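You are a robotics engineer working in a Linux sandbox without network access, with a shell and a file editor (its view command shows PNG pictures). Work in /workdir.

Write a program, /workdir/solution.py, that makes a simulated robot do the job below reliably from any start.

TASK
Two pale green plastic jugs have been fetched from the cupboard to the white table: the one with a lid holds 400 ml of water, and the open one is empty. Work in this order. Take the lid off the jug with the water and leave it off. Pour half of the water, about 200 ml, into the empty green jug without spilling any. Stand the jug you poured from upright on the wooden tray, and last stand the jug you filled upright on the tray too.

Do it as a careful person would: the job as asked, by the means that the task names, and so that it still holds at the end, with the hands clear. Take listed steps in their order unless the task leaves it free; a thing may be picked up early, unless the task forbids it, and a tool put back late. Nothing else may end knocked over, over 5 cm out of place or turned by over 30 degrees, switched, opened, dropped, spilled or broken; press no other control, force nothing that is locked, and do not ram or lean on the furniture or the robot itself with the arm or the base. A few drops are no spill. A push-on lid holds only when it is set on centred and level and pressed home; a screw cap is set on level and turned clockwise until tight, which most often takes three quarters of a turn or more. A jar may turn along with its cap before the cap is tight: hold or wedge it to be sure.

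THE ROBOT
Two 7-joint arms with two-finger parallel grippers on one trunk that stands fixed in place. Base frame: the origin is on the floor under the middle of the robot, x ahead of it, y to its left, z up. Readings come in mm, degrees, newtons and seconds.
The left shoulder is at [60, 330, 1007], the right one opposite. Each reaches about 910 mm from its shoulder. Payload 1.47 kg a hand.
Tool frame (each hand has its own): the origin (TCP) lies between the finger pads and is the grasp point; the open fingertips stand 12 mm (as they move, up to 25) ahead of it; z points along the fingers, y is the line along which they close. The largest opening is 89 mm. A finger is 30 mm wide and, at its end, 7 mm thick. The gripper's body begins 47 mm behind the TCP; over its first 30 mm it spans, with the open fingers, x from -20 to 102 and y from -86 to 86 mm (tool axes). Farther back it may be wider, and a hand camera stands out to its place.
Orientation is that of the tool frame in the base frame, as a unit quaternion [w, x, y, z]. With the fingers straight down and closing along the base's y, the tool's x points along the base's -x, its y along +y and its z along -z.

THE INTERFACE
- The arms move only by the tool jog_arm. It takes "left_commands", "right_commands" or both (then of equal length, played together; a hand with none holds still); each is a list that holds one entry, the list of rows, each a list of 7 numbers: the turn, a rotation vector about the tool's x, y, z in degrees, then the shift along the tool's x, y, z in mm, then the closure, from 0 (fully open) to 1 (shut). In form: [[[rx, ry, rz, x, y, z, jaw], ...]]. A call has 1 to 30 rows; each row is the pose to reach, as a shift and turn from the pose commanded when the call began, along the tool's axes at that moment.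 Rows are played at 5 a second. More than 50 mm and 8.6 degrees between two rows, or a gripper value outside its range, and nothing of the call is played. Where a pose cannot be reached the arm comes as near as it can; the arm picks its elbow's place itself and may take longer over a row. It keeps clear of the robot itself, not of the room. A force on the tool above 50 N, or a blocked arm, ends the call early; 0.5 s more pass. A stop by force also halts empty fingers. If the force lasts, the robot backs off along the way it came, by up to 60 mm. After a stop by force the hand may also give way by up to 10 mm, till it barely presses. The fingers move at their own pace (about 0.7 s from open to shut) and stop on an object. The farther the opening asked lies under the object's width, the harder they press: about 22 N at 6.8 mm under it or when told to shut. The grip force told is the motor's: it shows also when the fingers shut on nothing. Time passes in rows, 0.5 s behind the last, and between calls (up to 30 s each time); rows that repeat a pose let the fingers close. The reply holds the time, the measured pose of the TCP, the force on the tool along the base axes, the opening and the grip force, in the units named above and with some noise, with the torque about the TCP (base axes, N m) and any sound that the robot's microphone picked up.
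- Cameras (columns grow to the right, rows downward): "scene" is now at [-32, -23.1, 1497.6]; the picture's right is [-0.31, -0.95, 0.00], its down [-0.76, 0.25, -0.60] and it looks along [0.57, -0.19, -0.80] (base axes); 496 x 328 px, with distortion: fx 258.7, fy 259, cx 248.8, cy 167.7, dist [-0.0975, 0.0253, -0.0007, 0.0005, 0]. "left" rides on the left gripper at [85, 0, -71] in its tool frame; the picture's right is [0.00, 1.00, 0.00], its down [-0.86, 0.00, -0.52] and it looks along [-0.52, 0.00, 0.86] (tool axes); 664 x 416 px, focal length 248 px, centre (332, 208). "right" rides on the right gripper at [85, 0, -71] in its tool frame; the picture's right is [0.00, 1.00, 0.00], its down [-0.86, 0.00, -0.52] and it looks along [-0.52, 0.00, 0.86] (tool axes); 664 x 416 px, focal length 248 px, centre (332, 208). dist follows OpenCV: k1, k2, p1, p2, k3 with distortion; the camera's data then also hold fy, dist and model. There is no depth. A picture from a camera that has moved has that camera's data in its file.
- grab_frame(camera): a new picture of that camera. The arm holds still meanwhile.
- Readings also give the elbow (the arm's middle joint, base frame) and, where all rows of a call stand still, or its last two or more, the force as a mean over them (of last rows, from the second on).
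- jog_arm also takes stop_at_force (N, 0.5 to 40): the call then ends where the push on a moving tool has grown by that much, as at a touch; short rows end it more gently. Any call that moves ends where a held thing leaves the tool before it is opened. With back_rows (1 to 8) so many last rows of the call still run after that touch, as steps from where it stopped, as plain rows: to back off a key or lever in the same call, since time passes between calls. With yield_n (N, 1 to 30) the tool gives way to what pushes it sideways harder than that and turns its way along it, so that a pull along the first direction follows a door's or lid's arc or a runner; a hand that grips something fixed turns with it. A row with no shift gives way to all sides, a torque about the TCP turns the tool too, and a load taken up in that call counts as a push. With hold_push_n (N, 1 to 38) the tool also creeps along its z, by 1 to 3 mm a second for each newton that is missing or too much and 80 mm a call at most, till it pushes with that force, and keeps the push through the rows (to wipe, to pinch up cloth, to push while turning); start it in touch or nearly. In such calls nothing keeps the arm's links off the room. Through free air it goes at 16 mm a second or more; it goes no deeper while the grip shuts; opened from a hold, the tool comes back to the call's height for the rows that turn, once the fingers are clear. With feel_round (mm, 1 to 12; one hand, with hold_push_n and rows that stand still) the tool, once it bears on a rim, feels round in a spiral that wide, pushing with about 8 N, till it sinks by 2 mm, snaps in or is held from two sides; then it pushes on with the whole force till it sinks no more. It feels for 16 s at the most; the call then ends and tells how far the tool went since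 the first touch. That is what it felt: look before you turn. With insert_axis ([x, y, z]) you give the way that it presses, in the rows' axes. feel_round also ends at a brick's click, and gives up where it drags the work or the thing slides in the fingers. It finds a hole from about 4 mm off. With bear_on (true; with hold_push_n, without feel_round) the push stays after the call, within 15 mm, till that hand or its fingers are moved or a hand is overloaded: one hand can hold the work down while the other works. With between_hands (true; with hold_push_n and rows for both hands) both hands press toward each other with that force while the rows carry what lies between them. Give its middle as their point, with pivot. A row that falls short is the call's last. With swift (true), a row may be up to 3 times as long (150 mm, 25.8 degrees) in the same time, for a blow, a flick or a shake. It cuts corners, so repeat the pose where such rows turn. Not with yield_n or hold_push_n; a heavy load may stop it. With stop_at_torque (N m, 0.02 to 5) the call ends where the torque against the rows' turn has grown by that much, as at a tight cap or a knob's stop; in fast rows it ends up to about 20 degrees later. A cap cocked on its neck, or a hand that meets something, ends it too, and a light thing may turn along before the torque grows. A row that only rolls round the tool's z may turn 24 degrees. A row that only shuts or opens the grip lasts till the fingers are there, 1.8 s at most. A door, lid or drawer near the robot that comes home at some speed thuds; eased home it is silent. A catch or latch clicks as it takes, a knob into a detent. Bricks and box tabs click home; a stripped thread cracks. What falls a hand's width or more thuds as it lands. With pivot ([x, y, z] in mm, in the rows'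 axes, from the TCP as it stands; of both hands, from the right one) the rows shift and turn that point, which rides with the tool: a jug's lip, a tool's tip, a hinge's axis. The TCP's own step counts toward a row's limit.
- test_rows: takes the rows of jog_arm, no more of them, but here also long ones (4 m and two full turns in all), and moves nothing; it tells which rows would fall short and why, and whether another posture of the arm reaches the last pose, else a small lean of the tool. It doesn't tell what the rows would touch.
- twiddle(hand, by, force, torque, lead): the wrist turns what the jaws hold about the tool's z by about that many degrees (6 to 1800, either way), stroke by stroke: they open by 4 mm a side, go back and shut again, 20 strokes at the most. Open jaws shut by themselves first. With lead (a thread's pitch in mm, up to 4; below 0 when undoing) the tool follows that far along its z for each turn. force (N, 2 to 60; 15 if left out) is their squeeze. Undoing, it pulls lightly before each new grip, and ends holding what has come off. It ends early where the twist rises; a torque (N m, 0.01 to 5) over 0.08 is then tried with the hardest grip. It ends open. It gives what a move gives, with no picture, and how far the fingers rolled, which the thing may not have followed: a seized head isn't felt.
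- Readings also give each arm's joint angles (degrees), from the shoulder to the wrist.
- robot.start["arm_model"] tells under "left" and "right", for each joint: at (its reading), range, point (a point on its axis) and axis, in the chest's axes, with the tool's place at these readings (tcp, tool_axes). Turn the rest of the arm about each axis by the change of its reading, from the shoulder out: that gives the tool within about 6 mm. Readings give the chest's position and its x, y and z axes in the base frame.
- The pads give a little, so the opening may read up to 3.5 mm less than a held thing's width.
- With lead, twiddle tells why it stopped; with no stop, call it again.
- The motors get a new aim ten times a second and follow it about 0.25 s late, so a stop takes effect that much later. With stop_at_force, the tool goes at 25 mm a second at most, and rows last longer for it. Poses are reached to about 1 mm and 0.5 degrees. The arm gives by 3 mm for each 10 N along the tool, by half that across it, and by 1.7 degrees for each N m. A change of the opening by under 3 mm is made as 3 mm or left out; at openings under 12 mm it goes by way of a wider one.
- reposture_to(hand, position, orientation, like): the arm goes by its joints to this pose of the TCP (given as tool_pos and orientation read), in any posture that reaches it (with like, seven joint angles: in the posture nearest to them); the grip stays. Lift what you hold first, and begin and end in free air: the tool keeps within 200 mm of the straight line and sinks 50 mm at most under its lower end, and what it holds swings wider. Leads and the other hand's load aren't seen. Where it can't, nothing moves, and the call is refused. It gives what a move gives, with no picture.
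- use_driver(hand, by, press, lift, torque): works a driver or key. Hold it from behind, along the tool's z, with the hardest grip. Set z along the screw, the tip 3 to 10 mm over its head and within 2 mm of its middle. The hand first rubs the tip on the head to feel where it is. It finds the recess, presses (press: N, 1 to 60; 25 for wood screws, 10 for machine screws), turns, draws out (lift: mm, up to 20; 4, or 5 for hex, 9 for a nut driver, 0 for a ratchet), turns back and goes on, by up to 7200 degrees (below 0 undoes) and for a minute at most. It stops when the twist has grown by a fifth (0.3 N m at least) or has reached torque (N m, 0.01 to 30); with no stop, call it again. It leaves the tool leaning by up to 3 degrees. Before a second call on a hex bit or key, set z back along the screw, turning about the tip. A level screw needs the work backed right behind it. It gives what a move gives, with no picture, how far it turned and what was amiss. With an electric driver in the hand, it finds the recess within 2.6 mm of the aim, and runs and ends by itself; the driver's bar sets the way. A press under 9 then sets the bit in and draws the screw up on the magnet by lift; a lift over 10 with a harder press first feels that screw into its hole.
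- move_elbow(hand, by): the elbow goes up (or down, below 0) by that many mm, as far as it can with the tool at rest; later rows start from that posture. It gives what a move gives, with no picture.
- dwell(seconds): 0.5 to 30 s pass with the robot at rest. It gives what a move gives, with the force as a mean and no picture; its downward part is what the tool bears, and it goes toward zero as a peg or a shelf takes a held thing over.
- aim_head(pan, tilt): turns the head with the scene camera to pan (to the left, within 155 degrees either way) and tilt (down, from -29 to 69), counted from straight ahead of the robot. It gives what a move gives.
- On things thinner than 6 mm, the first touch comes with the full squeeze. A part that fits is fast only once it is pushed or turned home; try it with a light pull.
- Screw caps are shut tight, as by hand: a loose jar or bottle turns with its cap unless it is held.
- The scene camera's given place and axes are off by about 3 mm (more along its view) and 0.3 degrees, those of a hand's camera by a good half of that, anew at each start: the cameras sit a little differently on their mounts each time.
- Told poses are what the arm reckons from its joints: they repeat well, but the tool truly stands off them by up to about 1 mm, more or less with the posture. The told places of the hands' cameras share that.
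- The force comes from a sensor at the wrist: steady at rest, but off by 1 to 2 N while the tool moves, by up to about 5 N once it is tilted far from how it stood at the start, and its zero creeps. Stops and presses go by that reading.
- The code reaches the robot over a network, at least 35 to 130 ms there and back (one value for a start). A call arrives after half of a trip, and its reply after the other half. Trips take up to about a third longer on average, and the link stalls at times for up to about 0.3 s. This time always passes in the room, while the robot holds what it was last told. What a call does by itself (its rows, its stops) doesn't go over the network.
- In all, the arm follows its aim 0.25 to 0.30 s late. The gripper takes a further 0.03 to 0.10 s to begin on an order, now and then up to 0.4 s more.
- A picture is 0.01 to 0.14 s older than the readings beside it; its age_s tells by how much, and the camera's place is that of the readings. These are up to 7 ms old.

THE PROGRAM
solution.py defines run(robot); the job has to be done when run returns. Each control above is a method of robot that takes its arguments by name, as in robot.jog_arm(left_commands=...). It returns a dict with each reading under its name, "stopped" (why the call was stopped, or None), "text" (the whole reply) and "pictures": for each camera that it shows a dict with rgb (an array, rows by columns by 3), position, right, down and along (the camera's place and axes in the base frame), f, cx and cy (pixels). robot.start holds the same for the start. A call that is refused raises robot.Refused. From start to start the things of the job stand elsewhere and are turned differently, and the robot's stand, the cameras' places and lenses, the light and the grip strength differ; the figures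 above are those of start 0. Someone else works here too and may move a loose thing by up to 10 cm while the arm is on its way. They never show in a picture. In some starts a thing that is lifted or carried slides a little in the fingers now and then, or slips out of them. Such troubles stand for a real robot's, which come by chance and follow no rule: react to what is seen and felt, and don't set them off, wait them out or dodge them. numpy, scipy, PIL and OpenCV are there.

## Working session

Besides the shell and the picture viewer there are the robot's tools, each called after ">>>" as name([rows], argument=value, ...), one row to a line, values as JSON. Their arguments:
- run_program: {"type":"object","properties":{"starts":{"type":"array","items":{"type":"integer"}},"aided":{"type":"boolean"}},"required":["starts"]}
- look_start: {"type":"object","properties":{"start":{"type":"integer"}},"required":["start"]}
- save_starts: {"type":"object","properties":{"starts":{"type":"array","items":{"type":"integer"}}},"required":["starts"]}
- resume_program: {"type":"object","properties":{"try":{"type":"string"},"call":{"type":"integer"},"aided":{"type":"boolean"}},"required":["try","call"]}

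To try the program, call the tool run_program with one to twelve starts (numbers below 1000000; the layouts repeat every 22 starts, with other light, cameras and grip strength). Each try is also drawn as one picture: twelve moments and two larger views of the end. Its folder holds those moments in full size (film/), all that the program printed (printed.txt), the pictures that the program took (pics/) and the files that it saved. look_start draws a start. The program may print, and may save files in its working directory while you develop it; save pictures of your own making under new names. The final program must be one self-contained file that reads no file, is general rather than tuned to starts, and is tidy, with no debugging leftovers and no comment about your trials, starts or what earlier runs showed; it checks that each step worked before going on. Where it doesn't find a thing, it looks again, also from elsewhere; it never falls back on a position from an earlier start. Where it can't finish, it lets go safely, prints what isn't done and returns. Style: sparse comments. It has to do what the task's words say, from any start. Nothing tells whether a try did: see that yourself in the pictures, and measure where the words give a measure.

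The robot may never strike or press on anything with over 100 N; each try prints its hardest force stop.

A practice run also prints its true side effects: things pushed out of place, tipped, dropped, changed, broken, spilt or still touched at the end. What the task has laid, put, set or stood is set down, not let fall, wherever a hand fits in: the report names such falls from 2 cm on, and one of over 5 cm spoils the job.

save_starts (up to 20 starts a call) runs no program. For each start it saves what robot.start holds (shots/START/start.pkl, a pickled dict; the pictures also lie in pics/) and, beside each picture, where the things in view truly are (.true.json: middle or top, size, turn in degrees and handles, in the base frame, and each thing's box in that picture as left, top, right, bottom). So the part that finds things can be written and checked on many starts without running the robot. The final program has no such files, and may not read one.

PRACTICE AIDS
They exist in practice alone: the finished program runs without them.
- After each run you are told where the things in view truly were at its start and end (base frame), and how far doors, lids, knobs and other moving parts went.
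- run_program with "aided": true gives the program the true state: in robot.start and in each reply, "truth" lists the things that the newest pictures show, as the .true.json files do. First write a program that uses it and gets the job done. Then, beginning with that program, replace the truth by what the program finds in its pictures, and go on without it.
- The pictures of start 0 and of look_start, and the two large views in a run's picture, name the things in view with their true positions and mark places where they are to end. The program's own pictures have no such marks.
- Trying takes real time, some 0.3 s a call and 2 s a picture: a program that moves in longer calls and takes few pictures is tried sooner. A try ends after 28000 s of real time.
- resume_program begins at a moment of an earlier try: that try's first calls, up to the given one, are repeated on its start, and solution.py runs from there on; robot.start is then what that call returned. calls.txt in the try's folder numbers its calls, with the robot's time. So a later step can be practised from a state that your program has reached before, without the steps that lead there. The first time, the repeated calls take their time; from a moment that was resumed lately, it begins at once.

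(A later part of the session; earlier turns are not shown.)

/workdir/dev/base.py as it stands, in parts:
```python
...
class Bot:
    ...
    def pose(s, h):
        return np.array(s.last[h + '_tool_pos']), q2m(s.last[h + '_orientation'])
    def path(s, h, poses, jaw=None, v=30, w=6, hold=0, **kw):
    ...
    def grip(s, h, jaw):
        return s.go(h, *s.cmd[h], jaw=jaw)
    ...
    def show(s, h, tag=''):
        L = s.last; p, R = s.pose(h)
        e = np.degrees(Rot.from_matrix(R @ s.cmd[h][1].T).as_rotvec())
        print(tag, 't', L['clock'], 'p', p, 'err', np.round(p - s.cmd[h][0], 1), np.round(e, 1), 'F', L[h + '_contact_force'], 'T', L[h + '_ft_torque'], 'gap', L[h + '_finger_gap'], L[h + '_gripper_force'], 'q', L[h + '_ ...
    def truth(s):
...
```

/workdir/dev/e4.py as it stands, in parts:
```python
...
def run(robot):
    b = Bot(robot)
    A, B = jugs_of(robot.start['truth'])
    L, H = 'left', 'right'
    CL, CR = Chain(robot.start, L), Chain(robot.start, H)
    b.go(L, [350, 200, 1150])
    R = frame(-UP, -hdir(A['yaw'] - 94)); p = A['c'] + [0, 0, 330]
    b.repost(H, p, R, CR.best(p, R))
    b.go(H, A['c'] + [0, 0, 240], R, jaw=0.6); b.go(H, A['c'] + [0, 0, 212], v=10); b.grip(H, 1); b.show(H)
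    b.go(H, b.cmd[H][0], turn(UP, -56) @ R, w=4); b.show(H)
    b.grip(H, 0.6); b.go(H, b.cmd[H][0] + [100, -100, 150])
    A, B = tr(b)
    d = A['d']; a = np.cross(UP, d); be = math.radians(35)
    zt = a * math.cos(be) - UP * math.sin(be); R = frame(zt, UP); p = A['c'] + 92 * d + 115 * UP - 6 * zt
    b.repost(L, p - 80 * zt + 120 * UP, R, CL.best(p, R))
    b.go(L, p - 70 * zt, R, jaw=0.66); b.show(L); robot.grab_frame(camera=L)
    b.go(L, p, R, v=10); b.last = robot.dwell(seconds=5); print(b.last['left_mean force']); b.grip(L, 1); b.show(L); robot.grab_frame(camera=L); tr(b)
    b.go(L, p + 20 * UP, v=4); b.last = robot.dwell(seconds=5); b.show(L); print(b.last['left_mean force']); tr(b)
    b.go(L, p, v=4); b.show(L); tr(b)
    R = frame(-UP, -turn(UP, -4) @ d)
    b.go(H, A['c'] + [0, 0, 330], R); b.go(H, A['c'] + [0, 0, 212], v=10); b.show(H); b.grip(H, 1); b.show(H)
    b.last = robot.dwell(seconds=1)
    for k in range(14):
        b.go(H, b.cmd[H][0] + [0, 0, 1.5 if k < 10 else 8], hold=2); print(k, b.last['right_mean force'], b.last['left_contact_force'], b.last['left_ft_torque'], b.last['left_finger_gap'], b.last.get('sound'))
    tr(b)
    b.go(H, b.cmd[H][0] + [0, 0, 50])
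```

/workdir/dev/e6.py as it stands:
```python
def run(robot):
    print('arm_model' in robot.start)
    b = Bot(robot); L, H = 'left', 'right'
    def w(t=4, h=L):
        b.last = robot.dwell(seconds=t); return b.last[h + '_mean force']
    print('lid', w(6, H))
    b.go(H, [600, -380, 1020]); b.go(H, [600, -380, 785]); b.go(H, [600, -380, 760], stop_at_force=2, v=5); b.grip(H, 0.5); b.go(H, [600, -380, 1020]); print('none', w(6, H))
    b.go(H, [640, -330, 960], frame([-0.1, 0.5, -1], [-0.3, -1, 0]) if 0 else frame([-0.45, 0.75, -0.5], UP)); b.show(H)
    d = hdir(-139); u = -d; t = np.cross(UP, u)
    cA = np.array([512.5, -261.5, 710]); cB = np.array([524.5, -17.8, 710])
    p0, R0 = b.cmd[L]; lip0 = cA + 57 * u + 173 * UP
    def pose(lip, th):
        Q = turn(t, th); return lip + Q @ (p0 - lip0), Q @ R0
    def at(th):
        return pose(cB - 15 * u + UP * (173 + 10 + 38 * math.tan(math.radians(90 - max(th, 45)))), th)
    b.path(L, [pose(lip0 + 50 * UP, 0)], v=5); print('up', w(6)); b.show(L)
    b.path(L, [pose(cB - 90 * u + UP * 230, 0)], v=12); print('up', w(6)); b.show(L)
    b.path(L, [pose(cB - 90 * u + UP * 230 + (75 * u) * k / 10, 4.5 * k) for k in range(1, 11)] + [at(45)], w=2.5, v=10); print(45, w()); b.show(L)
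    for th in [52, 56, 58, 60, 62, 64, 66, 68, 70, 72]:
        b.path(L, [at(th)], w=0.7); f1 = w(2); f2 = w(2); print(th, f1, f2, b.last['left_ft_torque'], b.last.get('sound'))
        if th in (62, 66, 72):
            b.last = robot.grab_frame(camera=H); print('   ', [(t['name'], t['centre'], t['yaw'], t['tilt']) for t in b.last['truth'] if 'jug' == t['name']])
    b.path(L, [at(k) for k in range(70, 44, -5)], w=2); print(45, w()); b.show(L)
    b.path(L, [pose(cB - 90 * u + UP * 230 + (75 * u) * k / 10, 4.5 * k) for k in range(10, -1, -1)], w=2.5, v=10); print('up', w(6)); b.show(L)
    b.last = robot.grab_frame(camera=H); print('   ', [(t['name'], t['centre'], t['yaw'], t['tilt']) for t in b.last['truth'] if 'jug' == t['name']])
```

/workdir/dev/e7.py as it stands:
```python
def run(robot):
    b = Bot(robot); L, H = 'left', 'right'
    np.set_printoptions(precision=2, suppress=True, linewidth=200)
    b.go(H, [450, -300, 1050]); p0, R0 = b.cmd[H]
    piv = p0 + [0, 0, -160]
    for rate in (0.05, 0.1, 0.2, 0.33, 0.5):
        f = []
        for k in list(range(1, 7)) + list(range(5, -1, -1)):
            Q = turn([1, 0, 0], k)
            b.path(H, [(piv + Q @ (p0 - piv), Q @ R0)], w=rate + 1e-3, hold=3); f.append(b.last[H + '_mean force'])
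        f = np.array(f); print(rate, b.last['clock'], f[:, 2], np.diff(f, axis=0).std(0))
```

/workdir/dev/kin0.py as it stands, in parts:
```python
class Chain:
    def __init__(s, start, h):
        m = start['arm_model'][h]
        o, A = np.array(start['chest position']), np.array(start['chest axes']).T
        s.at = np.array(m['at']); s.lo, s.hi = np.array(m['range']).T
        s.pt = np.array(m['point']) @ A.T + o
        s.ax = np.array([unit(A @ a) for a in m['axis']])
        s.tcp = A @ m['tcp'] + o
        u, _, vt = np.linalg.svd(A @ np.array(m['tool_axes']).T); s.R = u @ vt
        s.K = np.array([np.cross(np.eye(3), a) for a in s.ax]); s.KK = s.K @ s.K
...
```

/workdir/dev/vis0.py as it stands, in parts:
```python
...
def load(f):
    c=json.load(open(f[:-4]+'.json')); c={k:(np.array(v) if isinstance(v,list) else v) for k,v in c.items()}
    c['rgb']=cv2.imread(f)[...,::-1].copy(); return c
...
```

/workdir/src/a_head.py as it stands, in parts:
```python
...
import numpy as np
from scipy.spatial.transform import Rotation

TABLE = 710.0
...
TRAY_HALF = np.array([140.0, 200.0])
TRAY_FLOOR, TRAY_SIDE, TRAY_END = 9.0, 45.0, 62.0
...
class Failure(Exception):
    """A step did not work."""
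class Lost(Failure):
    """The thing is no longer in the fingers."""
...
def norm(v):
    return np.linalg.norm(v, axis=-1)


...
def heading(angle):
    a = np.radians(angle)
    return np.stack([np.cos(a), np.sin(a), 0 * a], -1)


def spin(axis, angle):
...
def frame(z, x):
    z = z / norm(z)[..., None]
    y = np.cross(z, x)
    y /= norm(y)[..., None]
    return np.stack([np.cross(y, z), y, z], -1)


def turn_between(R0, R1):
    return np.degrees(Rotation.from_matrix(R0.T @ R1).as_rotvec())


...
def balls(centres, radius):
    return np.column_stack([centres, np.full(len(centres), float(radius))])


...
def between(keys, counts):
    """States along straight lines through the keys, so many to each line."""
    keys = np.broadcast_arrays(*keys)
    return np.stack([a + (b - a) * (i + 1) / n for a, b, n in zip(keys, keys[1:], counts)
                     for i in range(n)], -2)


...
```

```bash
cd /workdir; cat > src/c_motion.py <<'EOF'


# ---------------------------------------------------------------- arms

WRIST_BALLS = np.array([[0, 0, -270, 48], [0, 0, -225, 48], [0, 0, -175, 45.0]])
HAND_BALLS = np.array([[0, -18, -120, 40], [0, 18, -120, 40], [0, -24, -72, 32], [0, 24, -72, 32],
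                       [-40, 0, -98, 26], [55, 0, -105, 15], [88, 0, -80, 30],
                       [0, -48, -40, 20], [0, 48, -40, 20], [0, 0, -15, 30], [0, 0, 8, 24.0]])
TRUNK_BALLS = np.vstack([balls([[60, y, z] for y in (-330, 330) for z in (790, 890)], 75),
                         balls([[-90, 0, z] for z in range(800, 1450, 90)], 60),
                         balls([[-80, 0, 1530]], 120)])
PARKED = np.array([-25.0, -20.0, 0.0, 100.0, 0.0, 75.0, 0.0])


def solid_gap(level, height):
    return (np.hypot(np.maximum(level, 0), np.maximum(height, 0))
            + np.minimum(np.maximum(level, height), 0))


def ball_gap(centres, radii, others, other_radii):
    square = ((centres ** 2).sum(-1)[..., None] + (others ** 2).sum(-1)[..., None, :]
              - 2 * centres @ np.swapaxes(others, -1, -2))
    return (np.sqrt(np.maximum(square, 0)) - radii[:, None] - other_radii).min((-1, -2))


class Room:
    """What an arm has to keep clear of. The hand and its load may come close to `near` things."""

    def __init__(self, things, tray, other_arm, near=()):
        self.tray, self.spheres = tray, np.vstack([TRUNK_BALLS, other_arm])
        self.posts = np.array([post for t in things for post in t.posts()]).reshape(-1, 4)
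        self.far = np.array([t not in near for t in things for _ in t.posts()], bool)

    def gap(self, centres, radii, close=False):
        posts = self.posts[self.far] if close else self.posts
        z = centres[..., 2]
        gaps = [solid_gap(norm(centres[..., :2] - post[:2]) - post[2], z - post[3]) for post in posts]
        if self.tray is not None:
            local = (centres - self.tray[:3]) @ spin(2, self.tray[3])
            out = np.abs(local[..., :2]) - TRAY_HALF + 6
            top = np.where(out[..., 1] > out[..., 0], TRAY_END, TRAY_SIDE)
            gaps.append(solid_gap(np.abs(solid_gap(out[..., 0], out[..., 1])) - 6, local[..., 2] - top))
            # The table behind the tray is taken to be full of tall things.
            gaps.append(solid_gap(self.tray[0] + TRAY_HALF[0] + 15 - centres[..., 0], z - TABLE - 270))
        return (np.min(gaps, 0) - radii).min(-1) if gaps else np.full(len(centres), 1e3)


class Arm:
    def __init__(self, robot, name):
        self.robot, self.name = robot, name
        start = robot.start
        model = start["arm_model"][name]
        origin, axes = np.array(start["chest position"]), np.array(start["chest axes"]).T
        self.zero = np.array(model["at"])
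        self.low, self.high = np.array(model["range"]).T
        self.points = np.array(model["point"]) @ axes.T + origin
        self.axes = np.array(model["axis"]) @ axes.T
        self.axes /= norm(self.axes)[:, None]
        self.cross = np.array([np.cross(np.eye(3), a) for a in self.axes])
        self.tcp = axes @ model["tcp"] + origin
        tool = axes @ np.array(model["tool_axes"]).T
        self.tool = frame(tool[:, 2], tool[:, 0])
        self.to_elbow = np.sign(self.axes[4] @ (self.points[3] - self.points[4]))
        self.rng = np.random.default_rng(1)
        self.jaw, self.held, self.grip, self.weight = 0.0, None, None, 0.0
        self.now = start
        self.aim = self.pose()

    def read(self, key):
        return np.array(self.now[f"{self.name}_{key}"], float)

    @property
    def q(self):
        return self.read("joint angles")

    def pose(self):
        return self.read("tool_pos"), Rotation.from_quat(np.roll(self.read("orientation"), -1)).as_matrix()

    # The model works on many postures at once.

    def chain(self, q):
        angle = np.radians(q - self.zero)[..., None, None]
        turns = np.eye(3) + np.sin(angle) * self.cross + (1 - np.cos(angle)) * (self.cross @ self.cross)
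        R, shift = np.broadcast_to(np.eye(3), (len(q), 3, 3)), 0.0
        points, axes = np.empty((2, len(q), 7, 3))
        for j in range(7):
            points[:, j], axes[:, j] = R @ self.points[j] + shift, R @ self.axes[j]
            R = R @ turns[:, j]
            shift = points[:, j] - R @ self.points[j]
        return R @ self.tcp + shift, R @ self.tool, points, axes

    def solve(self, q, p, R, rounds):
        """Least joint motion toward the poses, as the arm itself moves; also which got there."""
        for i in range(rounds + 1):
            at, Q, points, axes = self.chain(q)
            error = np.hstack([(p - at) / 300, Rotation.from_matrix(R @ Q.transpose(0, 2, 1)).as_rotvec()])
            if i == rounds:
                return q, norm(error) < 0.006
            J = np.concatenate([np.cross(axes, at[:, None] - points) / 300, axes], 2)
            error /= np.maximum(1, 2 * norm(error))[:, None]
            step = J @ np.linalg.solve(J.transpose(0, 2, 1) @ J + 1e-3 * np.eye(6), error[..., None])
            q = np.clip(q + np.degrees(step[..., 0]), self.low, self.high)

    def spheres(self, q, load=None):
        """Centres and radii: 4 of the upper arm, 5 of the forearm, the wrist, the hand, the load."""
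        p, R, points, axes = self.chain(q)
        upper = [points[:, 1], (points[:, 1] + points[:, 2]) / 2, points[:, 2], points[:, 3]]
        fore = [points[:, 4] + axes[:, 4] * self.to_elbow * k for k in (330, 250, 165, 80, 0)]
        rest = np.vstack([WRIST_BALLS, HAND_BALLS] + ([] if load is None else [load]))
        centres = np.concatenate([np.stack(upper + fore, 1), p[:, None] + rest[:, :3] @ R.transpose(0, 2, 1)], 1)
        return centres, np.r_[90, 80, 80, 90, 62, 60, 65, 82, 75, rest[:, 3]]

    def outline(self, q=None):
        centres, radii = self.spheres(np.atleast_2d(self.q if q is None else q))
        return np.column_stack([centres.reshape(-1, 3), np.tile(radii, len(centres))])

    def ease(self, q, room, load=None):
        """1 or more where a posture has room to spare, 0 at a joint's end or a touch."""
        c, r = self.spheres(q, load)
        hand, end = 9 + len(WRIST_BALLS), 9 + len(WRIST_BALLS) + len(HAND_BALLS)
        terms = [np.minimum(q - self.low, self.high - q).min(1) / 25,
                 room.gap(c[:, 2:hand], r[2:hand]) / 40,
                 (c[:, 2:hand, 2] - r[2:hand] - TABLE - 40).min(1) / 40,
                 room.gap(c[:, hand:end], r[hand:end], True) / 25,
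                 (c[:, hand:end, 2] - r[hand:end] - TABLE).min(1) / 25,
                 ball_gap(c[:, 2:end], r[2:end], room.spheres[:, :3], room.spheres[:, 3]) / 30,
                 ball_gap(c[:, 7:], r[7:], c[:, :2], r[:2]) / 30,
                 ball_gap(c[:, hand:], r[hand:], c[:, 2:7], r[2:7]) / 30]
        if load is not None:
            terms += [room.gap(c[:, end:], r[end:], True) / 15,
                      ball_gap(c[:, end:], r[end:], room.spheres[:, :3], room.spheres[:, 3]) / 15]
        return np.minimum(np.min(terms, 0), 1.5)

    def postures(self, p, R, room, keep):
        """The easiest postures for the given poses: which pose, its joints and its ease."""
        seeds = self.rng.uniform(self.low, self.high, (len(p), 7)) * [0.6, 0.7, 0.7, 0.9, 0.9, 0.7, 0.9]
        q, reached = self.solve(seeds, p, R, 22)
        ease = np.where(reached, self.ease(q, room), -9)
        best = np.argsort(-np.minimum(ease, 1) + self.rng.uniform(0, 0.1, len(q)))[:keep]
        return best, q[best], ease[best]

    def follow(self, q, p, R, room, load=None):
        """Predicts the joints along paths of tool poses; gives them and the least ease on the way."""
        worst, track = np.full(len(q), 1.5), []
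        at, Q = self.chain(q)[:2]
        p, R = np.broadcast_to(p, (len(q),) + p.shape[-2:]), np.broadcast_to(R, (len(q),) + R.shape[-3:])
        for i in range(p.shape[1]):
            turned = np.degrees(np.arccos(np.clip(((Q * R[:, i]).sum((1, 2)) - 1) / 2, -1, 1)))
            step = norm(p[:, i] - at) / 4 + turned + 0.5
            at, Q, before = p[:, i], R[:, i], q
            q, reached = self.solve(q, at, Q, 3)
            smooth = (3.5 - np.abs(q - before).max(1) / step) / 1.8
            worst = np.min([worst, self.ease(q, room, load), np.where(reached, smooth, -9)], 0)
            track.append(q)
        return np.stack(track, 1), worst

    # Moves of the real arm.

    def rows(self, p, R):
        p0, R0 = self.aim
        turns = np.degrees(Rotation.from_matrix(R0.T @ R).as_rotvec())
        return {f"{self.name}_commands": [np.column_stack([turns, (p - p0) @ R0, np.full(len(p), self.jaw)]).tolist()]}

    def can_follow(self, p, R):
        pick = np.unique(np.linspace(0, len(p) - 1, 28).astype(int))
        return f"{self.name} hand would fall short" not in self.robot.test_rows(**self.rows(p[pick], R[pick]))

    def play(self, p, R, **options):
        """Plays rows; gives False if the call was stopped."""
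        self.now = self.robot.jog_arm(**self.rows(p, R), **options)
        at, Q = self.pose()
        short = norm(at - p[-1]) > 8 or norm(turn_between(Q, R[-1])) > 3.5
        stopped = bool(self.now["stopped"])
        self.aim = (at, Q) if stopped or short else (p[-1], R[-1])
        if self.held is not None and not self.has(self.grip.width):
            raise Lost(f"the {self.held.name} slipped out of the fingers")
        if short and not stopped:
            raise Failure(f"the {self.name} arm fell short of its way")
        return not stopped

    def has(self, width):
        return abs(self.read("finger_gap") - width) < 4

    def glide(self, p, R, speed=110.0, rate=20.0, **options):
        """Eases along a dense path of poses, blended in from where the tool now is."""
        fade = np.linspace(1, 0, len(p))[:, None]
        p = p + fade * (self.aim[0] - p[0])
        turns = (Rotation.from_rotvec(fade * Rotation.from_matrix(self.aim[1] @ R[0].T).as_rotvec())
                 * Rotation.from_matrix(R))
        angles = np.degrees((turns[1:] * turns[:-1].inv()).magnitude())
        time = np.r_[0, np.cumsum(np.maximum(norm(np.diff(p, axis=0)) / speed, angles / rate) + 1e-4)]
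        calls = int(np.ceil(time[-1] / 5.8))
        t = np.linspace(0, 1, max(int(np.ceil(time[-1] / calls * 5)), 3) + 1)[1:]
        for call in range(calls):
            at = np.minimum((call + t * t * (3 - 2 * t)) / calls, 1) * time[-1]
            rows = np.column_stack([np.interp(at, time, axis) for axis in p.T])
            if not self.play(rows, Slerp(time, turns)(at).as_matrix(), **options):
                return False
        return True

    def trace(self, grip, keys, **options):
        for a, b in zip(keys, keys[1:]):
            if not self.glide(*grip.tool(np.linspace(a, b, 25)), **options):
                raise Failure(f"the {self.name} hand was stopped: {self.now['stopped']}")

    def shift(self, step, **options):
        p, R = self.aim
        return self.glide(np.array([p, p + step]), np.array([R, R]), **options)

    def open_to(self, gap):
        self.jaw = float(np.clip(1 - gap / 88.8, 0, 1))
        self.play(self.aim[0][None], self.aim[1][None])

    def downward(self):
        self.now = self.robot.dwell(seconds=0.5)
        return -self.read("mean force")[2]

    def weigh(self, count):
        """The mean downward force. Friction in the reading differs after each move, so it averages."""
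        p, R = self.aim
        side = heading(np.degrees(np.arctan2(R[1, 2], R[0, 2])) + 180)
        forces = []
        for i in range(count):
            self.play(np.array([p + side * 4 * ((i + 1) % 2)] * 4), np.array([R] * 4))
            forces.append(-self.read("mean force")[2])
        return float(np.mean(forces))

    def travel(self, goal, room):
        """Goes to a posture by the joints, on the shortest way that is clear."""
        for attempt in range(6):
            q = self.q
            if np.abs(goal - q).max() < 3:
                return
            spread = self.rng.uniform(0, 1, (160, 1)) * self.rng.normal(0, 55, (160, 7))
            spread[0] *= attempt > 0
            vias = np.clip((q + goal) / 2 + spread, self.low + 10, self.high - 10)
            vias[1::4] += self.rng.uniform(0.3, 1, (40, 1)) * (PARKED - vias[1::4])
            ways = between([q, vias, goal], [16, 16])
            ease = self.ease(ways.reshape(-1, 7), room).reshape(160, -1)
            ends = self.ease(np.array([q, goal]), room)
            allowance = np.maximum(1 - np.interp(np.arange(32), [-1, 4, 26, 31], [ends[0], 1, 1, ends[1]]), 0)
            ease = np.minimum((ease + allowance).min(1), 1)
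            best = np.argmax(ease - (norm(vias - q) + norm(goal - vias)) / 1500)
            if ease[best] < 0.35:
                continue
            try:
                for target in ([vias[best]] if best or attempt else []) + [goal]:
                    self.reposture(target)
            except self.robot.Refused:
                continue
        if np.abs(goal - self.q).max() > 8:
            raise Failure(f"the {self.name} arm found no clear way")

    def reposture(self, goal):
        # In short hops, so that the arm stays on the line that was checked.
        hops = int(np.ceil((np.abs(goal - self.q) / [45, 45, 60, 45, 70, 60, 120]).max()))
        for q in np.linspace(self.q, goal, hops + 1)[1:]:
            p, R = self.chain(q[None])[:2]
            self.now = self.robot.reposture_to(
                hand=self.name, position=p[0].tolist(), like=q.tolist(),
                orientation=np.roll(Rotation.from_matrix(R[0]).as_quat(), 1).tolist())
            self.aim = self.pose()
            if self.now["stopped"]:
                raise Failure(f"the {self.name} arm was stopped: {self.now['stopped']}")
EOF
sed -i 's/^from scipy.spatial.transform import Rotation$/from scipy.spatial.transform import Rotation, Slerp/' src/a_head.py
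python3 - <<'EOF'
import numpy as np
x,y,z=np.meshgrid(np.arange(-51,52,1.),np.arange(-51,52,1.),np.arange(3.5,172,1.))
m=np.hypot(x,y)<40.5+9*z/168
x,z=x[m],z[m]
print('cap',m.sum()/1000)
for th in range(50,84,2):
    t=np.radians(th); h=(z-172)*np.cos(t)+(x+55)*np.sin(t)
    print(th,round((h<0).sum()/1000),end='; ')
EOF
```

```text
cap 1087.753
50 626; 52 595; 54 562; 56 526; 58 487; 60 444; 62 397; 64 349; 66 302; 68 256; 70 212; 72 170; 74 131; 76 96; 78 63; 80 36; 82 15; 
```

```bash
cd /workdir && cat src/a_head.py
```

```text
"""Take the lid off the full jug, pour half into the empty one and stand both on the tray.

Units are mm, degrees and newtons. A jug's frame has its origin under the middle of the base,
x toward the handle and z up; the lid shares that frame. A thing's state is
(x, y, z, yaw, tilt about the lip, how far the hand stands back from its grip).
"""
import cv2
import numpy as np
from scipy.spatial.transform import Rotation, Slerp

TABLE = 710.0
UP = np.array([0.0, 0.0, 1.0])
LIP = np.array([-57.0, 0.0, 173.0])
LID_FOOT = 147.0
TRAY_HALF = np.array([140.0, 200.0])
TRAY_FLOOR, TRAY_SIDE, TRAY_END = 9.0, 45.0, 62.0
HANDLE_THICK, TAB_THICK = 9.0, 10.5
JUG_GRAMS = 75.0
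STATED_ML = 400.0
ML_PER_NEWTON = 101.9
CAMERA = np.array([85.0, 0.0, -71.0])
CAMERA_AXES = np.array([[0.0, -0.8566, -0.516], [1.0, 0.0, 0.0], [0.0, -0.516, 0.8566]])


class Failure(Exception):
    """A step did not work."""


class Lost(Failure):
    """The thing is no longer in the fingers."""


# ---------------------------------------------------------------- geometry

def norm(v):
    return np.linalg.norm(v, axis=-1)


def wrap(angle):
    return (angle + 180.0) % 360.0 - 180.0


def heading(angle):
    a = np.radians(angle)
    return np.stack([np.cos(a), np.sin(a), 0 * a], -1)


def spin(axis, angle):
    a = np.radians(angle)
    i, j = (axis + 1) % 3, (axis + 2) % 3
    R = np.zeros(np.shape(a) + (3, 3))
    R[..., axis, axis] = 1
    R[..., i, i] = R[..., j, j] = np.cos(a)
    R[..., j, i], R[..., i, j] = np.sin(a), -np.sin(a)
    return R


def frame(z, x):
    z = z / norm(z)[..., None]
    y = np.cross(z, x)
    y /= norm(y)[..., None]
    return np.stack([np.cross(y, z), y, z], -1)


def turn_between(R0, R1):
    return np.degrees(Rotation.from_matrix(R0.T @ R1).as_rotvec())


def ring(radius, z, n=32):
    return heading(np.arange(n) * 360.0 / n) * radius + z * UP


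def box(x, y, z0, z1):
    return np.array([[i * x, j * y, z] for i in (-1, 1) for j in (-1, 1) for z in (z0, z1)], float)


def balls(centres, radius):
    return np.column_stack([centres, np.full(len(centres), float(radius))])


def state(x, y, yaw, z=TABLE):
    return np.array([x, y, z, yaw, 0.0, 0.0])


def moved(s, up=0.0, back=0.0, yaw=0.0):
    step = np.zeros(np.broadcast(up, back, yaw).shape + (6,))
    step[..., 2], step[..., 3], step[..., 5] = up, yaw, back
    return s + step


def pose_of(s):
    upright = spin(2, s[..., 3])
    R = upright @ spin(1, -s[..., 4])
    return s[..., :3] + (upright - R) @ LIP, R


def between(keys, counts):
    """States along straight lines through the keys, so many to each line."""
    keys = np.broadcast_arrays(*keys)
    return np.stack([a + (b - a) * (i + 1) / n for a, b, n in zip(keys, keys[1:], counts)
                     for i in range(n)], -2)


def handle_parts():
    # Cross-sections: outer (radius, height), inner (radius, height), half width.
    cuts = [(50, 166, 50, 137, 12.7), (66, 166, 66, 155, 12.7), (80, 165, 77, 156, 12.6),
            (91, 158, 84, 151, 12.4), (96, 144, 87, 141, 12), (96.5, 115, 87.5, 115, 10.5),
            (95.5, 90, 87.5, 90, 9.2), (92.5, 70, 86, 70, 8), (88.5, 54, 84.5, 54, 6.5)]
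    quads = [[(r, side * w, z) for r, z in ((r0, z0), (r1, z1)) for side in (-1, 1)]
             for r0, z0, r1, z1, w in cuts]
    return [np.array(a + b, float) for a, b in zip(quads, quads[1:])]


BODY_PARTS = [np.vstack([ring(40.5, 0), ring(42.5, 4), ring(51.5, 168)]),
              np.vstack([ring(53, 169), ring(53, 172.5), [[-58, 0, 172], [-47, 0, 140]]])]
HANDLE_PARTS = handle_parts()
LID_PARTS = [np.vstack([ring(52.5, 173), ring(52.5, 177), ring(49, 180), ring(20, 184)]),
             box(16, 5.5, 183, 198)]
TRAY_PARTS = [np.vstack([box(*TRAY_HALF, 0, TRAY_SIDE), box(75, TRAY_HALF[1], 0, TRAY_END)])]
HANDLE_BALLS = np.vstack([balls([[88, 0, 60], [91, 0, 95], [91, 0, 125]], 9),
                          balls([[84, 0, 153]], 15)])
JUG_BALLS = np.vstack([balls(ring(36, 7, 8), 7), balls(ring(47, 167, 8), 7), HANDLE_BALLS,
                       balls([[0, 0, 47], [0, 0, 85]], 46), balls([[0, 0, 122]], 50)])
LID_BALLS = balls(ring(36, LID_FOOT + 17, 8), 17)


class Thing:
    def __init__(self, name, s, parts, bulk, foot=0.0, top=173.0):
        self.name, self.s, self.parts, self.bulk = name, s, parts, bulk
        self.foot, self.top = foot, top
        self.lid_turn = 0.0

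    def posts(self):
        """Upright cylinders (x, y, radius, top) that enclose the thing."""
        x, y, z, yaw = self.s[:4]
        posts = [(x, y, 55.0, z + self.top)]
        if not self.foot:
            posts.append((*(self.s[:3] + 78 * heading(yaw))[:2], 22.0, z + 166))
        return posts


class Grip:
    """The tool's pose in a thing's frame."""

    def __init__(self, p, R, width):
        self.p, self.R, self.width = np.asarray(p, float), R, width

    @classmethod
    def on_handle(cls, side, dip=22.0):
        # From the side, one finger through the hook: the pads' faces bear the jug's moment.
        z = np.array([0.0, side * np.cos(np.radians(dip)), -np.sin(np.radians(dip))])
        return cls(np.array([92.0, 0.0, 112.0]) - 12 * z, frame(z, UP), HANDLE_THICK)

    @classmethod
    def on_tab(cls, yaw):
        return cls([0.0, 0.0, 212.0], frame(-UP, heading(yaw)), TAB_THICK)

    def tool(self, s):
        p, Q = pose_of(s)
        R = Q @ self.R
        return p + Q @ self.p - s[..., 5:6] * R[..., 2], R

    def in_tool(self, spheres):
        return np.column_stack([(spheres[:, :3] - self.p) @ self.R, spheres[:, 3]])
```

```bash
cd /workdir && cat src/b_vision.py
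```

```text
# ---------------------------------------------------------------- vision

class View:
    """A picture with its camera, and maps of how green and how wooden each pixel is."""

    def __init__(self, picture, blockers=None):
        self.cam = picture
        self.eye = np.asarray(picture["position"], float)
        self.axes = np.column_stack([picture[k] for k in ("right", "down", "along")])
        self.blockers = blockers
        rgb = cv2.GaussianBlur(picture["rgb"].astype(np.float32), (0, 0), 0.8)
        grey = rgb.mean(2)
        rgb /= np.maximum(np.median(rgb[grey >= np.percentile(grey, 88)], 0), 1)
        red, green, blue = rgb.transpose(2, 0, 1)
        self.grey = rgb.mean(2)
        self.green = (green - 0.52 * red - 0.48 * blue) / (0.5 * self.grey + 0.5)
        self.plastic = np.clip(self.green / 0.11, 0, 1)
        warmth = (red - blue) / (self.grey + 0.15)
        self.wood = np.clip(warmth / 0.25 - 0.7, 0, 1) * np.clip(self.green / 0.04 + 2.5, 0, 1)

    def project(self, points):
        local = (points - self.eye) @ self.axes
        depth = np.maximum(local[..., 2], 8.0)
        x, y = local[..., 0] / depth, local[..., 1] / depth
        if self.cam.get("dist") is not None:
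            k1, k2, p1, p2, k3 = self.cam["dist"]
            r = np.minimum(x * x + y * y, 2.5)
            x, y = (x * k + 2 * p1 * x * y + p2 * (r + 2 * x * x),
                    y * k + 2 * p2 * x * y + p1 * (r + 2 * y * y))
        return np.stack([self.cam["cx"] - 0.5 + self.cam["f"] * x,
                         self.cam["cy"] - 0.5 + self.cam.get("fy", self.cam["f"]) * y], -1)

    def sample(self, image, points):
        """The image's values at the points, and which of them are in sight."""
        u, v = np.moveaxis(np.rint(self.project(points)).astype(int), -1, 0)
        h, w = image.shape
        u0, v0 = np.clip(u, 0, w - 1), np.clip(v, 0, h - 1)
        return image[v0, u0], (u == u0) & (v == v0)

    def open_to(self, points):
        if self.blockers is None:
            return np.ones(points.shape[:-1], bool)
        return sight_gap(self.eye, points, self.blockers) > 0


def sight_gap(eye, points, spheres):
    """How far the lines from the eye to the points pass by the spheres."""
    line = (points - eye)[..., None, :]
    to = spheres[:, :3] - eye[..., None, :]
    t = np.clip((line * to).sum(-1) / (line * line).sum(-1), 0, 1)
    return (norm(to - t[..., None] * line) - spheres[:, 3]).min(-1)


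class Outline:
    """Scores poses of a solid, given as convex parts, by the contrast along its outline."""

    def __init__(self, view, image, parts, p, R, reach=35.0, others=()):
        self.view, self.points = view, np.vstack(parts)
        self.cuts = np.cumsum([len(part) for part in parts])[:-1]
        world = self.points @ R.T + p
        density = view.cam["f"] / max((world.mean(0) - view.eye) @ view.axes[:, 2], 90.0)
        uv = view.project(world)
        size = np.array(image.shape[::-1])
        self.lo = np.clip(uv.min(0) - reach * density, 0, size - 8).astype(int)
        hi = np.clip(uv.max(0) + reach * density, self.lo + 8, size).astype(int)
        self.zoom = min(float(np.clip(1.3 / density, 1, 3)), 450.0 / (hi - self.lo).max())
        self.image = cv2.resize(image[self.lo[1]:hi[1], self.lo[0]:hi[0]], None,
                                fx=self.zoom, fy=self.zoom, interpolation=cv2.INTER_LINEAR)
        self.mm, self.pixel = density * self.zoom, self.zoom
        self.weight = min(density, 1.5) / self.mm ** 2
        self.counts = np.ones(self.image.shape, np.float32)
        for points in others:
            self.fill(self.counts, self.place(points), 0)
        self.maps = {}

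    def place(self, points):
        return (self.view.project(points) - self.lo + 0.5) * self.zoom - 0.5

    @staticmethod
    def fill(canvas, uv, value):
        hull = cv2.convexHull(np.clip(uv * 16, -2e5, 2e5).astype(np.int32))
        cv2.fillConvexPoly(canvas, hull, value, cv2.LINE_8, 4)

    def mask(self, p, R, parts=slice(None)):
        mask = np.zeros(self.image.shape, np.uint8)
        for uv in np.split(self.place(self.points @ R.T + p), self.cuts)[parts]:
            self.fill(mask, uv, 1)
        return mask

    def score(self, p, R, blur):
        if blur not in self.maps:
            sigma = max(blur * self.mm, 2.2 * self.pixel)
            edges = self.image - cv2.GaussianBlur(self.image, (0, 0), sigma)
            self.maps[blur] = edges * self.counts * self.weight * self.mm / sigma
        mask = self.mask(p, R)
        return cv2.mean(self.maps[blur], mask)[0] * cv2.countNonZero(mask)

    def support(self, p, R, parts=slice(None)):
        """Lengths (mm) of the parts' outline that shows an edge, and that lies in the picture."""
        whole, own = self.mask(p, R), self.mask(p, R, parts)
        sigma = max(2.0 * self.mm, 1.3 * self.pixel)
        gradients = []
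        for image in (whole.astype(np.float32), self.image):
            soft = cv2.GaussianBlur(image, (0, 0), sigma)
            gradients.append(np.dstack([cv2.Sobel(soft, -1, 1, 0), cv2.Sobel(soft, -1, 0, 1)]))
        model, seen = gradients
        edge = (whole > cv2.erode(whole, None)) & (own > 0) & (self.counts > 0)
        step = (model * seen).sum(-1)[edge] / np.maximum((model ** 2).sum(-1)[edge], 1e-6)
        return np.array([(step > 0.17).sum(), edge.sum()]) / self.mm


def climb(score, x, steps, rounds):
    """Pattern search; the steps are halved in each round."""
    x, best = np.array(x, float), score(x)
    for shrink in 0.5 ** np.arange(rounds):
        for _ in range(12):
            before = best
            for step in np.diag(steps)[np.nonzero(steps)] * shrink:
                for sign in (1, -1):
                    value = score(x + sign * step)
                    if value > best:
                        x, best = x + sign * step, value
                        break
            if best <= before:
                break
    return x, best


def peaks(grid, value, apart, most):
    found, value = [], value.copy()
    while len(found) < most and value.max() > 0.2:
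        found.append(grid[value.argmax()])
        value[norm(grid - found[-1]) < apart] = 0
    return found


def plane_grid(centre, half, step, z):
    x, y = (np.arange(c - h, c + h + 1, step) for c, h in zip(centre, half))
    return np.stack(np.broadcast_arrays(x[:, None], y[None], float(z)), -1)


def coverage(views, name, grid, inside):
    total, count = 0.0, 0.25 * len(inside)
    for view in views:
        value, seen = view.sample(getattr(view, name), grid[:, None] + inside)
        total, count = total + (value * seen).sum(1), count + seen.sum(1)
    return total / count


def fit_standing(views, name, parts, s, yaws, others=()):
    """Refines the place and yaw of a thing that stands level; gives its state and outlines."""
    outlines = [Outline(v, getattr(v, name), parts, *pose_of(s), 85.0 if len(yaws) > 1 else 45.0,
                        others) for v in views]

    def score(x, blur=7.0):
        p, R = np.array([x[0], x[1], s[2]]), spin(2, x[2])
        return sum(o.score(p, R, blur) for o in outlines)

    x = s[[0, 1, 3]]
    for steps in ([8, 8, 0], [4, 4, 4]):
        x[2] = max(yaws, key=lambda yaw: score([x[0], x[1], yaw]))
        x = climb(score, x, steps, 2)[0]
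    x, value = climb(lambda x: score(x, 2.5), x, [2, 2, 2], 3)
    return state(x[0], x[1], wrap(x[2]), s[2]), value, outlines


def find_jugs(views, parts, centre, half, z=TABLE, others=(), most=2):
    """Upright jugs in an area, the best first, as (state, whether its handle is plainly seen)."""
    grid = plane_grid(centre, half, 10, z).reshape(-1, 3)
    for other in others:
        grid = grid[norm(grid[:, :2] - other.s[:2]) > 95]
    inside = np.vstack([ring(r, h, 8) for r, h in ((33, 8), (38, 60), (41, 115), (44, 168))])
    hidden = [part @ R.T + p for other in others for p, R in [pose_of(other.s)]
              for part in other.parts]
    found = []
    for x, y, _ in peaks(grid, coverage(views, "plastic", grid, inside), 70, most):
        s, value, outlines = fit_standing(views, "plastic", parts, state(x, y, 0, z),
                                          np.arange(0, 360, 10), hidden)
        body, handle = (np.array([o.support(*pose_of(s), part) for o in outlines])
                        for part in (slice(len(HANDLE_PARTS), None), slice(len(HANDLE_PARTS))))
        share = body[:, 0] / (body[:, 1] + 25)
        if share.max() > 0.6:
            sure = (handle[:, 0] / (handle[:, 1] + 30)).max() > 0.45
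            found.append((value, s, sure))
    return [item[1:] for item in sorted(found, key=lambda item: -item[0])]


def lid_colour(views, s):
    """How green the jug's mouth looks; a lid is about twice as green as the jug."""
    points = np.vstack([ring(r, 178, 24) for r in (28, 35, 42)]) + s[:3]
    values = [value[seen & view.open_to(points)] for view in views
              for value, seen in [view.sample(view.green, points)]]
    return max((np.median(v) for v in values if len(v) > 12), default=0.0)


def find_tab(view, s):
    """The tab's turn against the handle, by the edges of its top face."""
    soft = cv2.GaussianBlur(view.grey, (0, 0), 0.7)
    along = np.linspace(-13, 13, 14)
    turns = np.arange(-90.0, 90.0, 2.0)
    shifts = np.arange(-3.0, 3.1, 0.5)
    Q = spin(2, s[3] + turns)[:, None, None]

    def line(y):
        local = np.stack(np.broadcast_arrays(along[None], y + shifts[:, None], 198.0), -1)
        return view.sample(soft, (Q @ local[..., None])[..., 0] + s[:3])[0]

    score = sum(np.abs((line(side * 4.0) - line(side * 7.0)).mean(-1)) for side in (-1, 1))
    return turns[score.max(1).argmax()]


def find_tray(views, near=None):
    """The tray's state (its x lies across it), or None."""
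    inside = plane_grid((0, 0), (120, 180), 40, 25).reshape(-1, 3)
    centre, half = ((700, 0), (300, 500)) if near is None else (near[:2], (130, 130))
    grid = plane_grid(centre, half, 20, TABLE).reshape(-1, 3)
    yaw = 0.0 if near is None else near[3]
    starts = peaks(grid, coverage(views, "wood", grid, inside @ spin(2, yaw).T), 100, 1)
    yaws = yaw + (np.arange(-90, 90, 10) if near is None else np.arange(-20, 21, 5))
    best, found = 0.0, None
    for x, y, _ in starts + ([] if near is None else [near[:3]]):
        s, value, outlines = fit_standing(views, "wood", TRAY_PARTS, state(x, y, yaw), yaws)
        edge, length = np.array([o.support(*pose_of(s)) for o in outlines]).T
        if value > best and edge.sum() > 450 and (edge / (length + 100)).max() > 0.42:
            best, found = value, s
    return found


def find_table(views):
    """The outline of the table top, as a convex polygon."""
    grid = plane_grid((650, -50), (400, 700), 10, TABLE)
    white = np.zeros(grid.shape[:2], np.uint8)
    for view in views:
        grey, seen = view.sample(view.grey, grid)
        white |= seen & view.open_to(grid) & (grey > 0.74) & (view.sample(view.green, grid)[0] < 0.02)
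    white = cv2.morphologyEx(white, cv2.MORPH_OPEN, np.ones((7, 7), np.uint8))
    count, labels = cv2.connectedComponents(white)
    if count < 2:
        return None
    top = labels == 1 + np.bincount(labels.ravel())[1:].argmax()
    return cv2.convexHull(grid[top][:, :2].astype(np.float32))


def fit_held(views, p, R, grip, parts, others=()):
    """Refines how a jug sits in the fingers of the tool at p, R; gives the grip and its support."""
    def shifted(x):
        Q = spin(0, x[2]) @ spin(1, x[3]) @ spin(2, x[4])
        return Grip(grip.p + [x[5], x[0], x[1]], Q @ grip.R, grip.width)

    def pose(x):
        g = shifted(x)
        Q = R @ g.R.T
        return p - Q @ g.p, Q

    outlines = [Outline(v, v.plastic, parts, *pose(np.zeros(6)), 50.0, others) for v in views]

    def score(x, blur=7.0):
        stiff = 0.4 * (x[3] ** 2 + x[4] ** 2 + x[5] ** 2)
        return sum(o.score(*pose(x), blur) for o in outlines) - stiff

    x = max((np.array([y, z, roll, 0, 0, 0.0]) for y in (-8, 0, 8) for z in (-8, 0, 8, 16, 24)
             for roll in (-16, -8, 0, 8, 16)), key=score)
    x = climb(score, x, [4, 4, 4, 1, 1, 0], 2)[0]
    x = climb(lambda x: score(x, 2.5), x, [2, 2, 2, 1, 1, 1], 3)[0]
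    edge, length = np.array([o.support(*pose(x)) for o in outlines]).T
    return shifted(x), (edge / (length + 25)).max()
```

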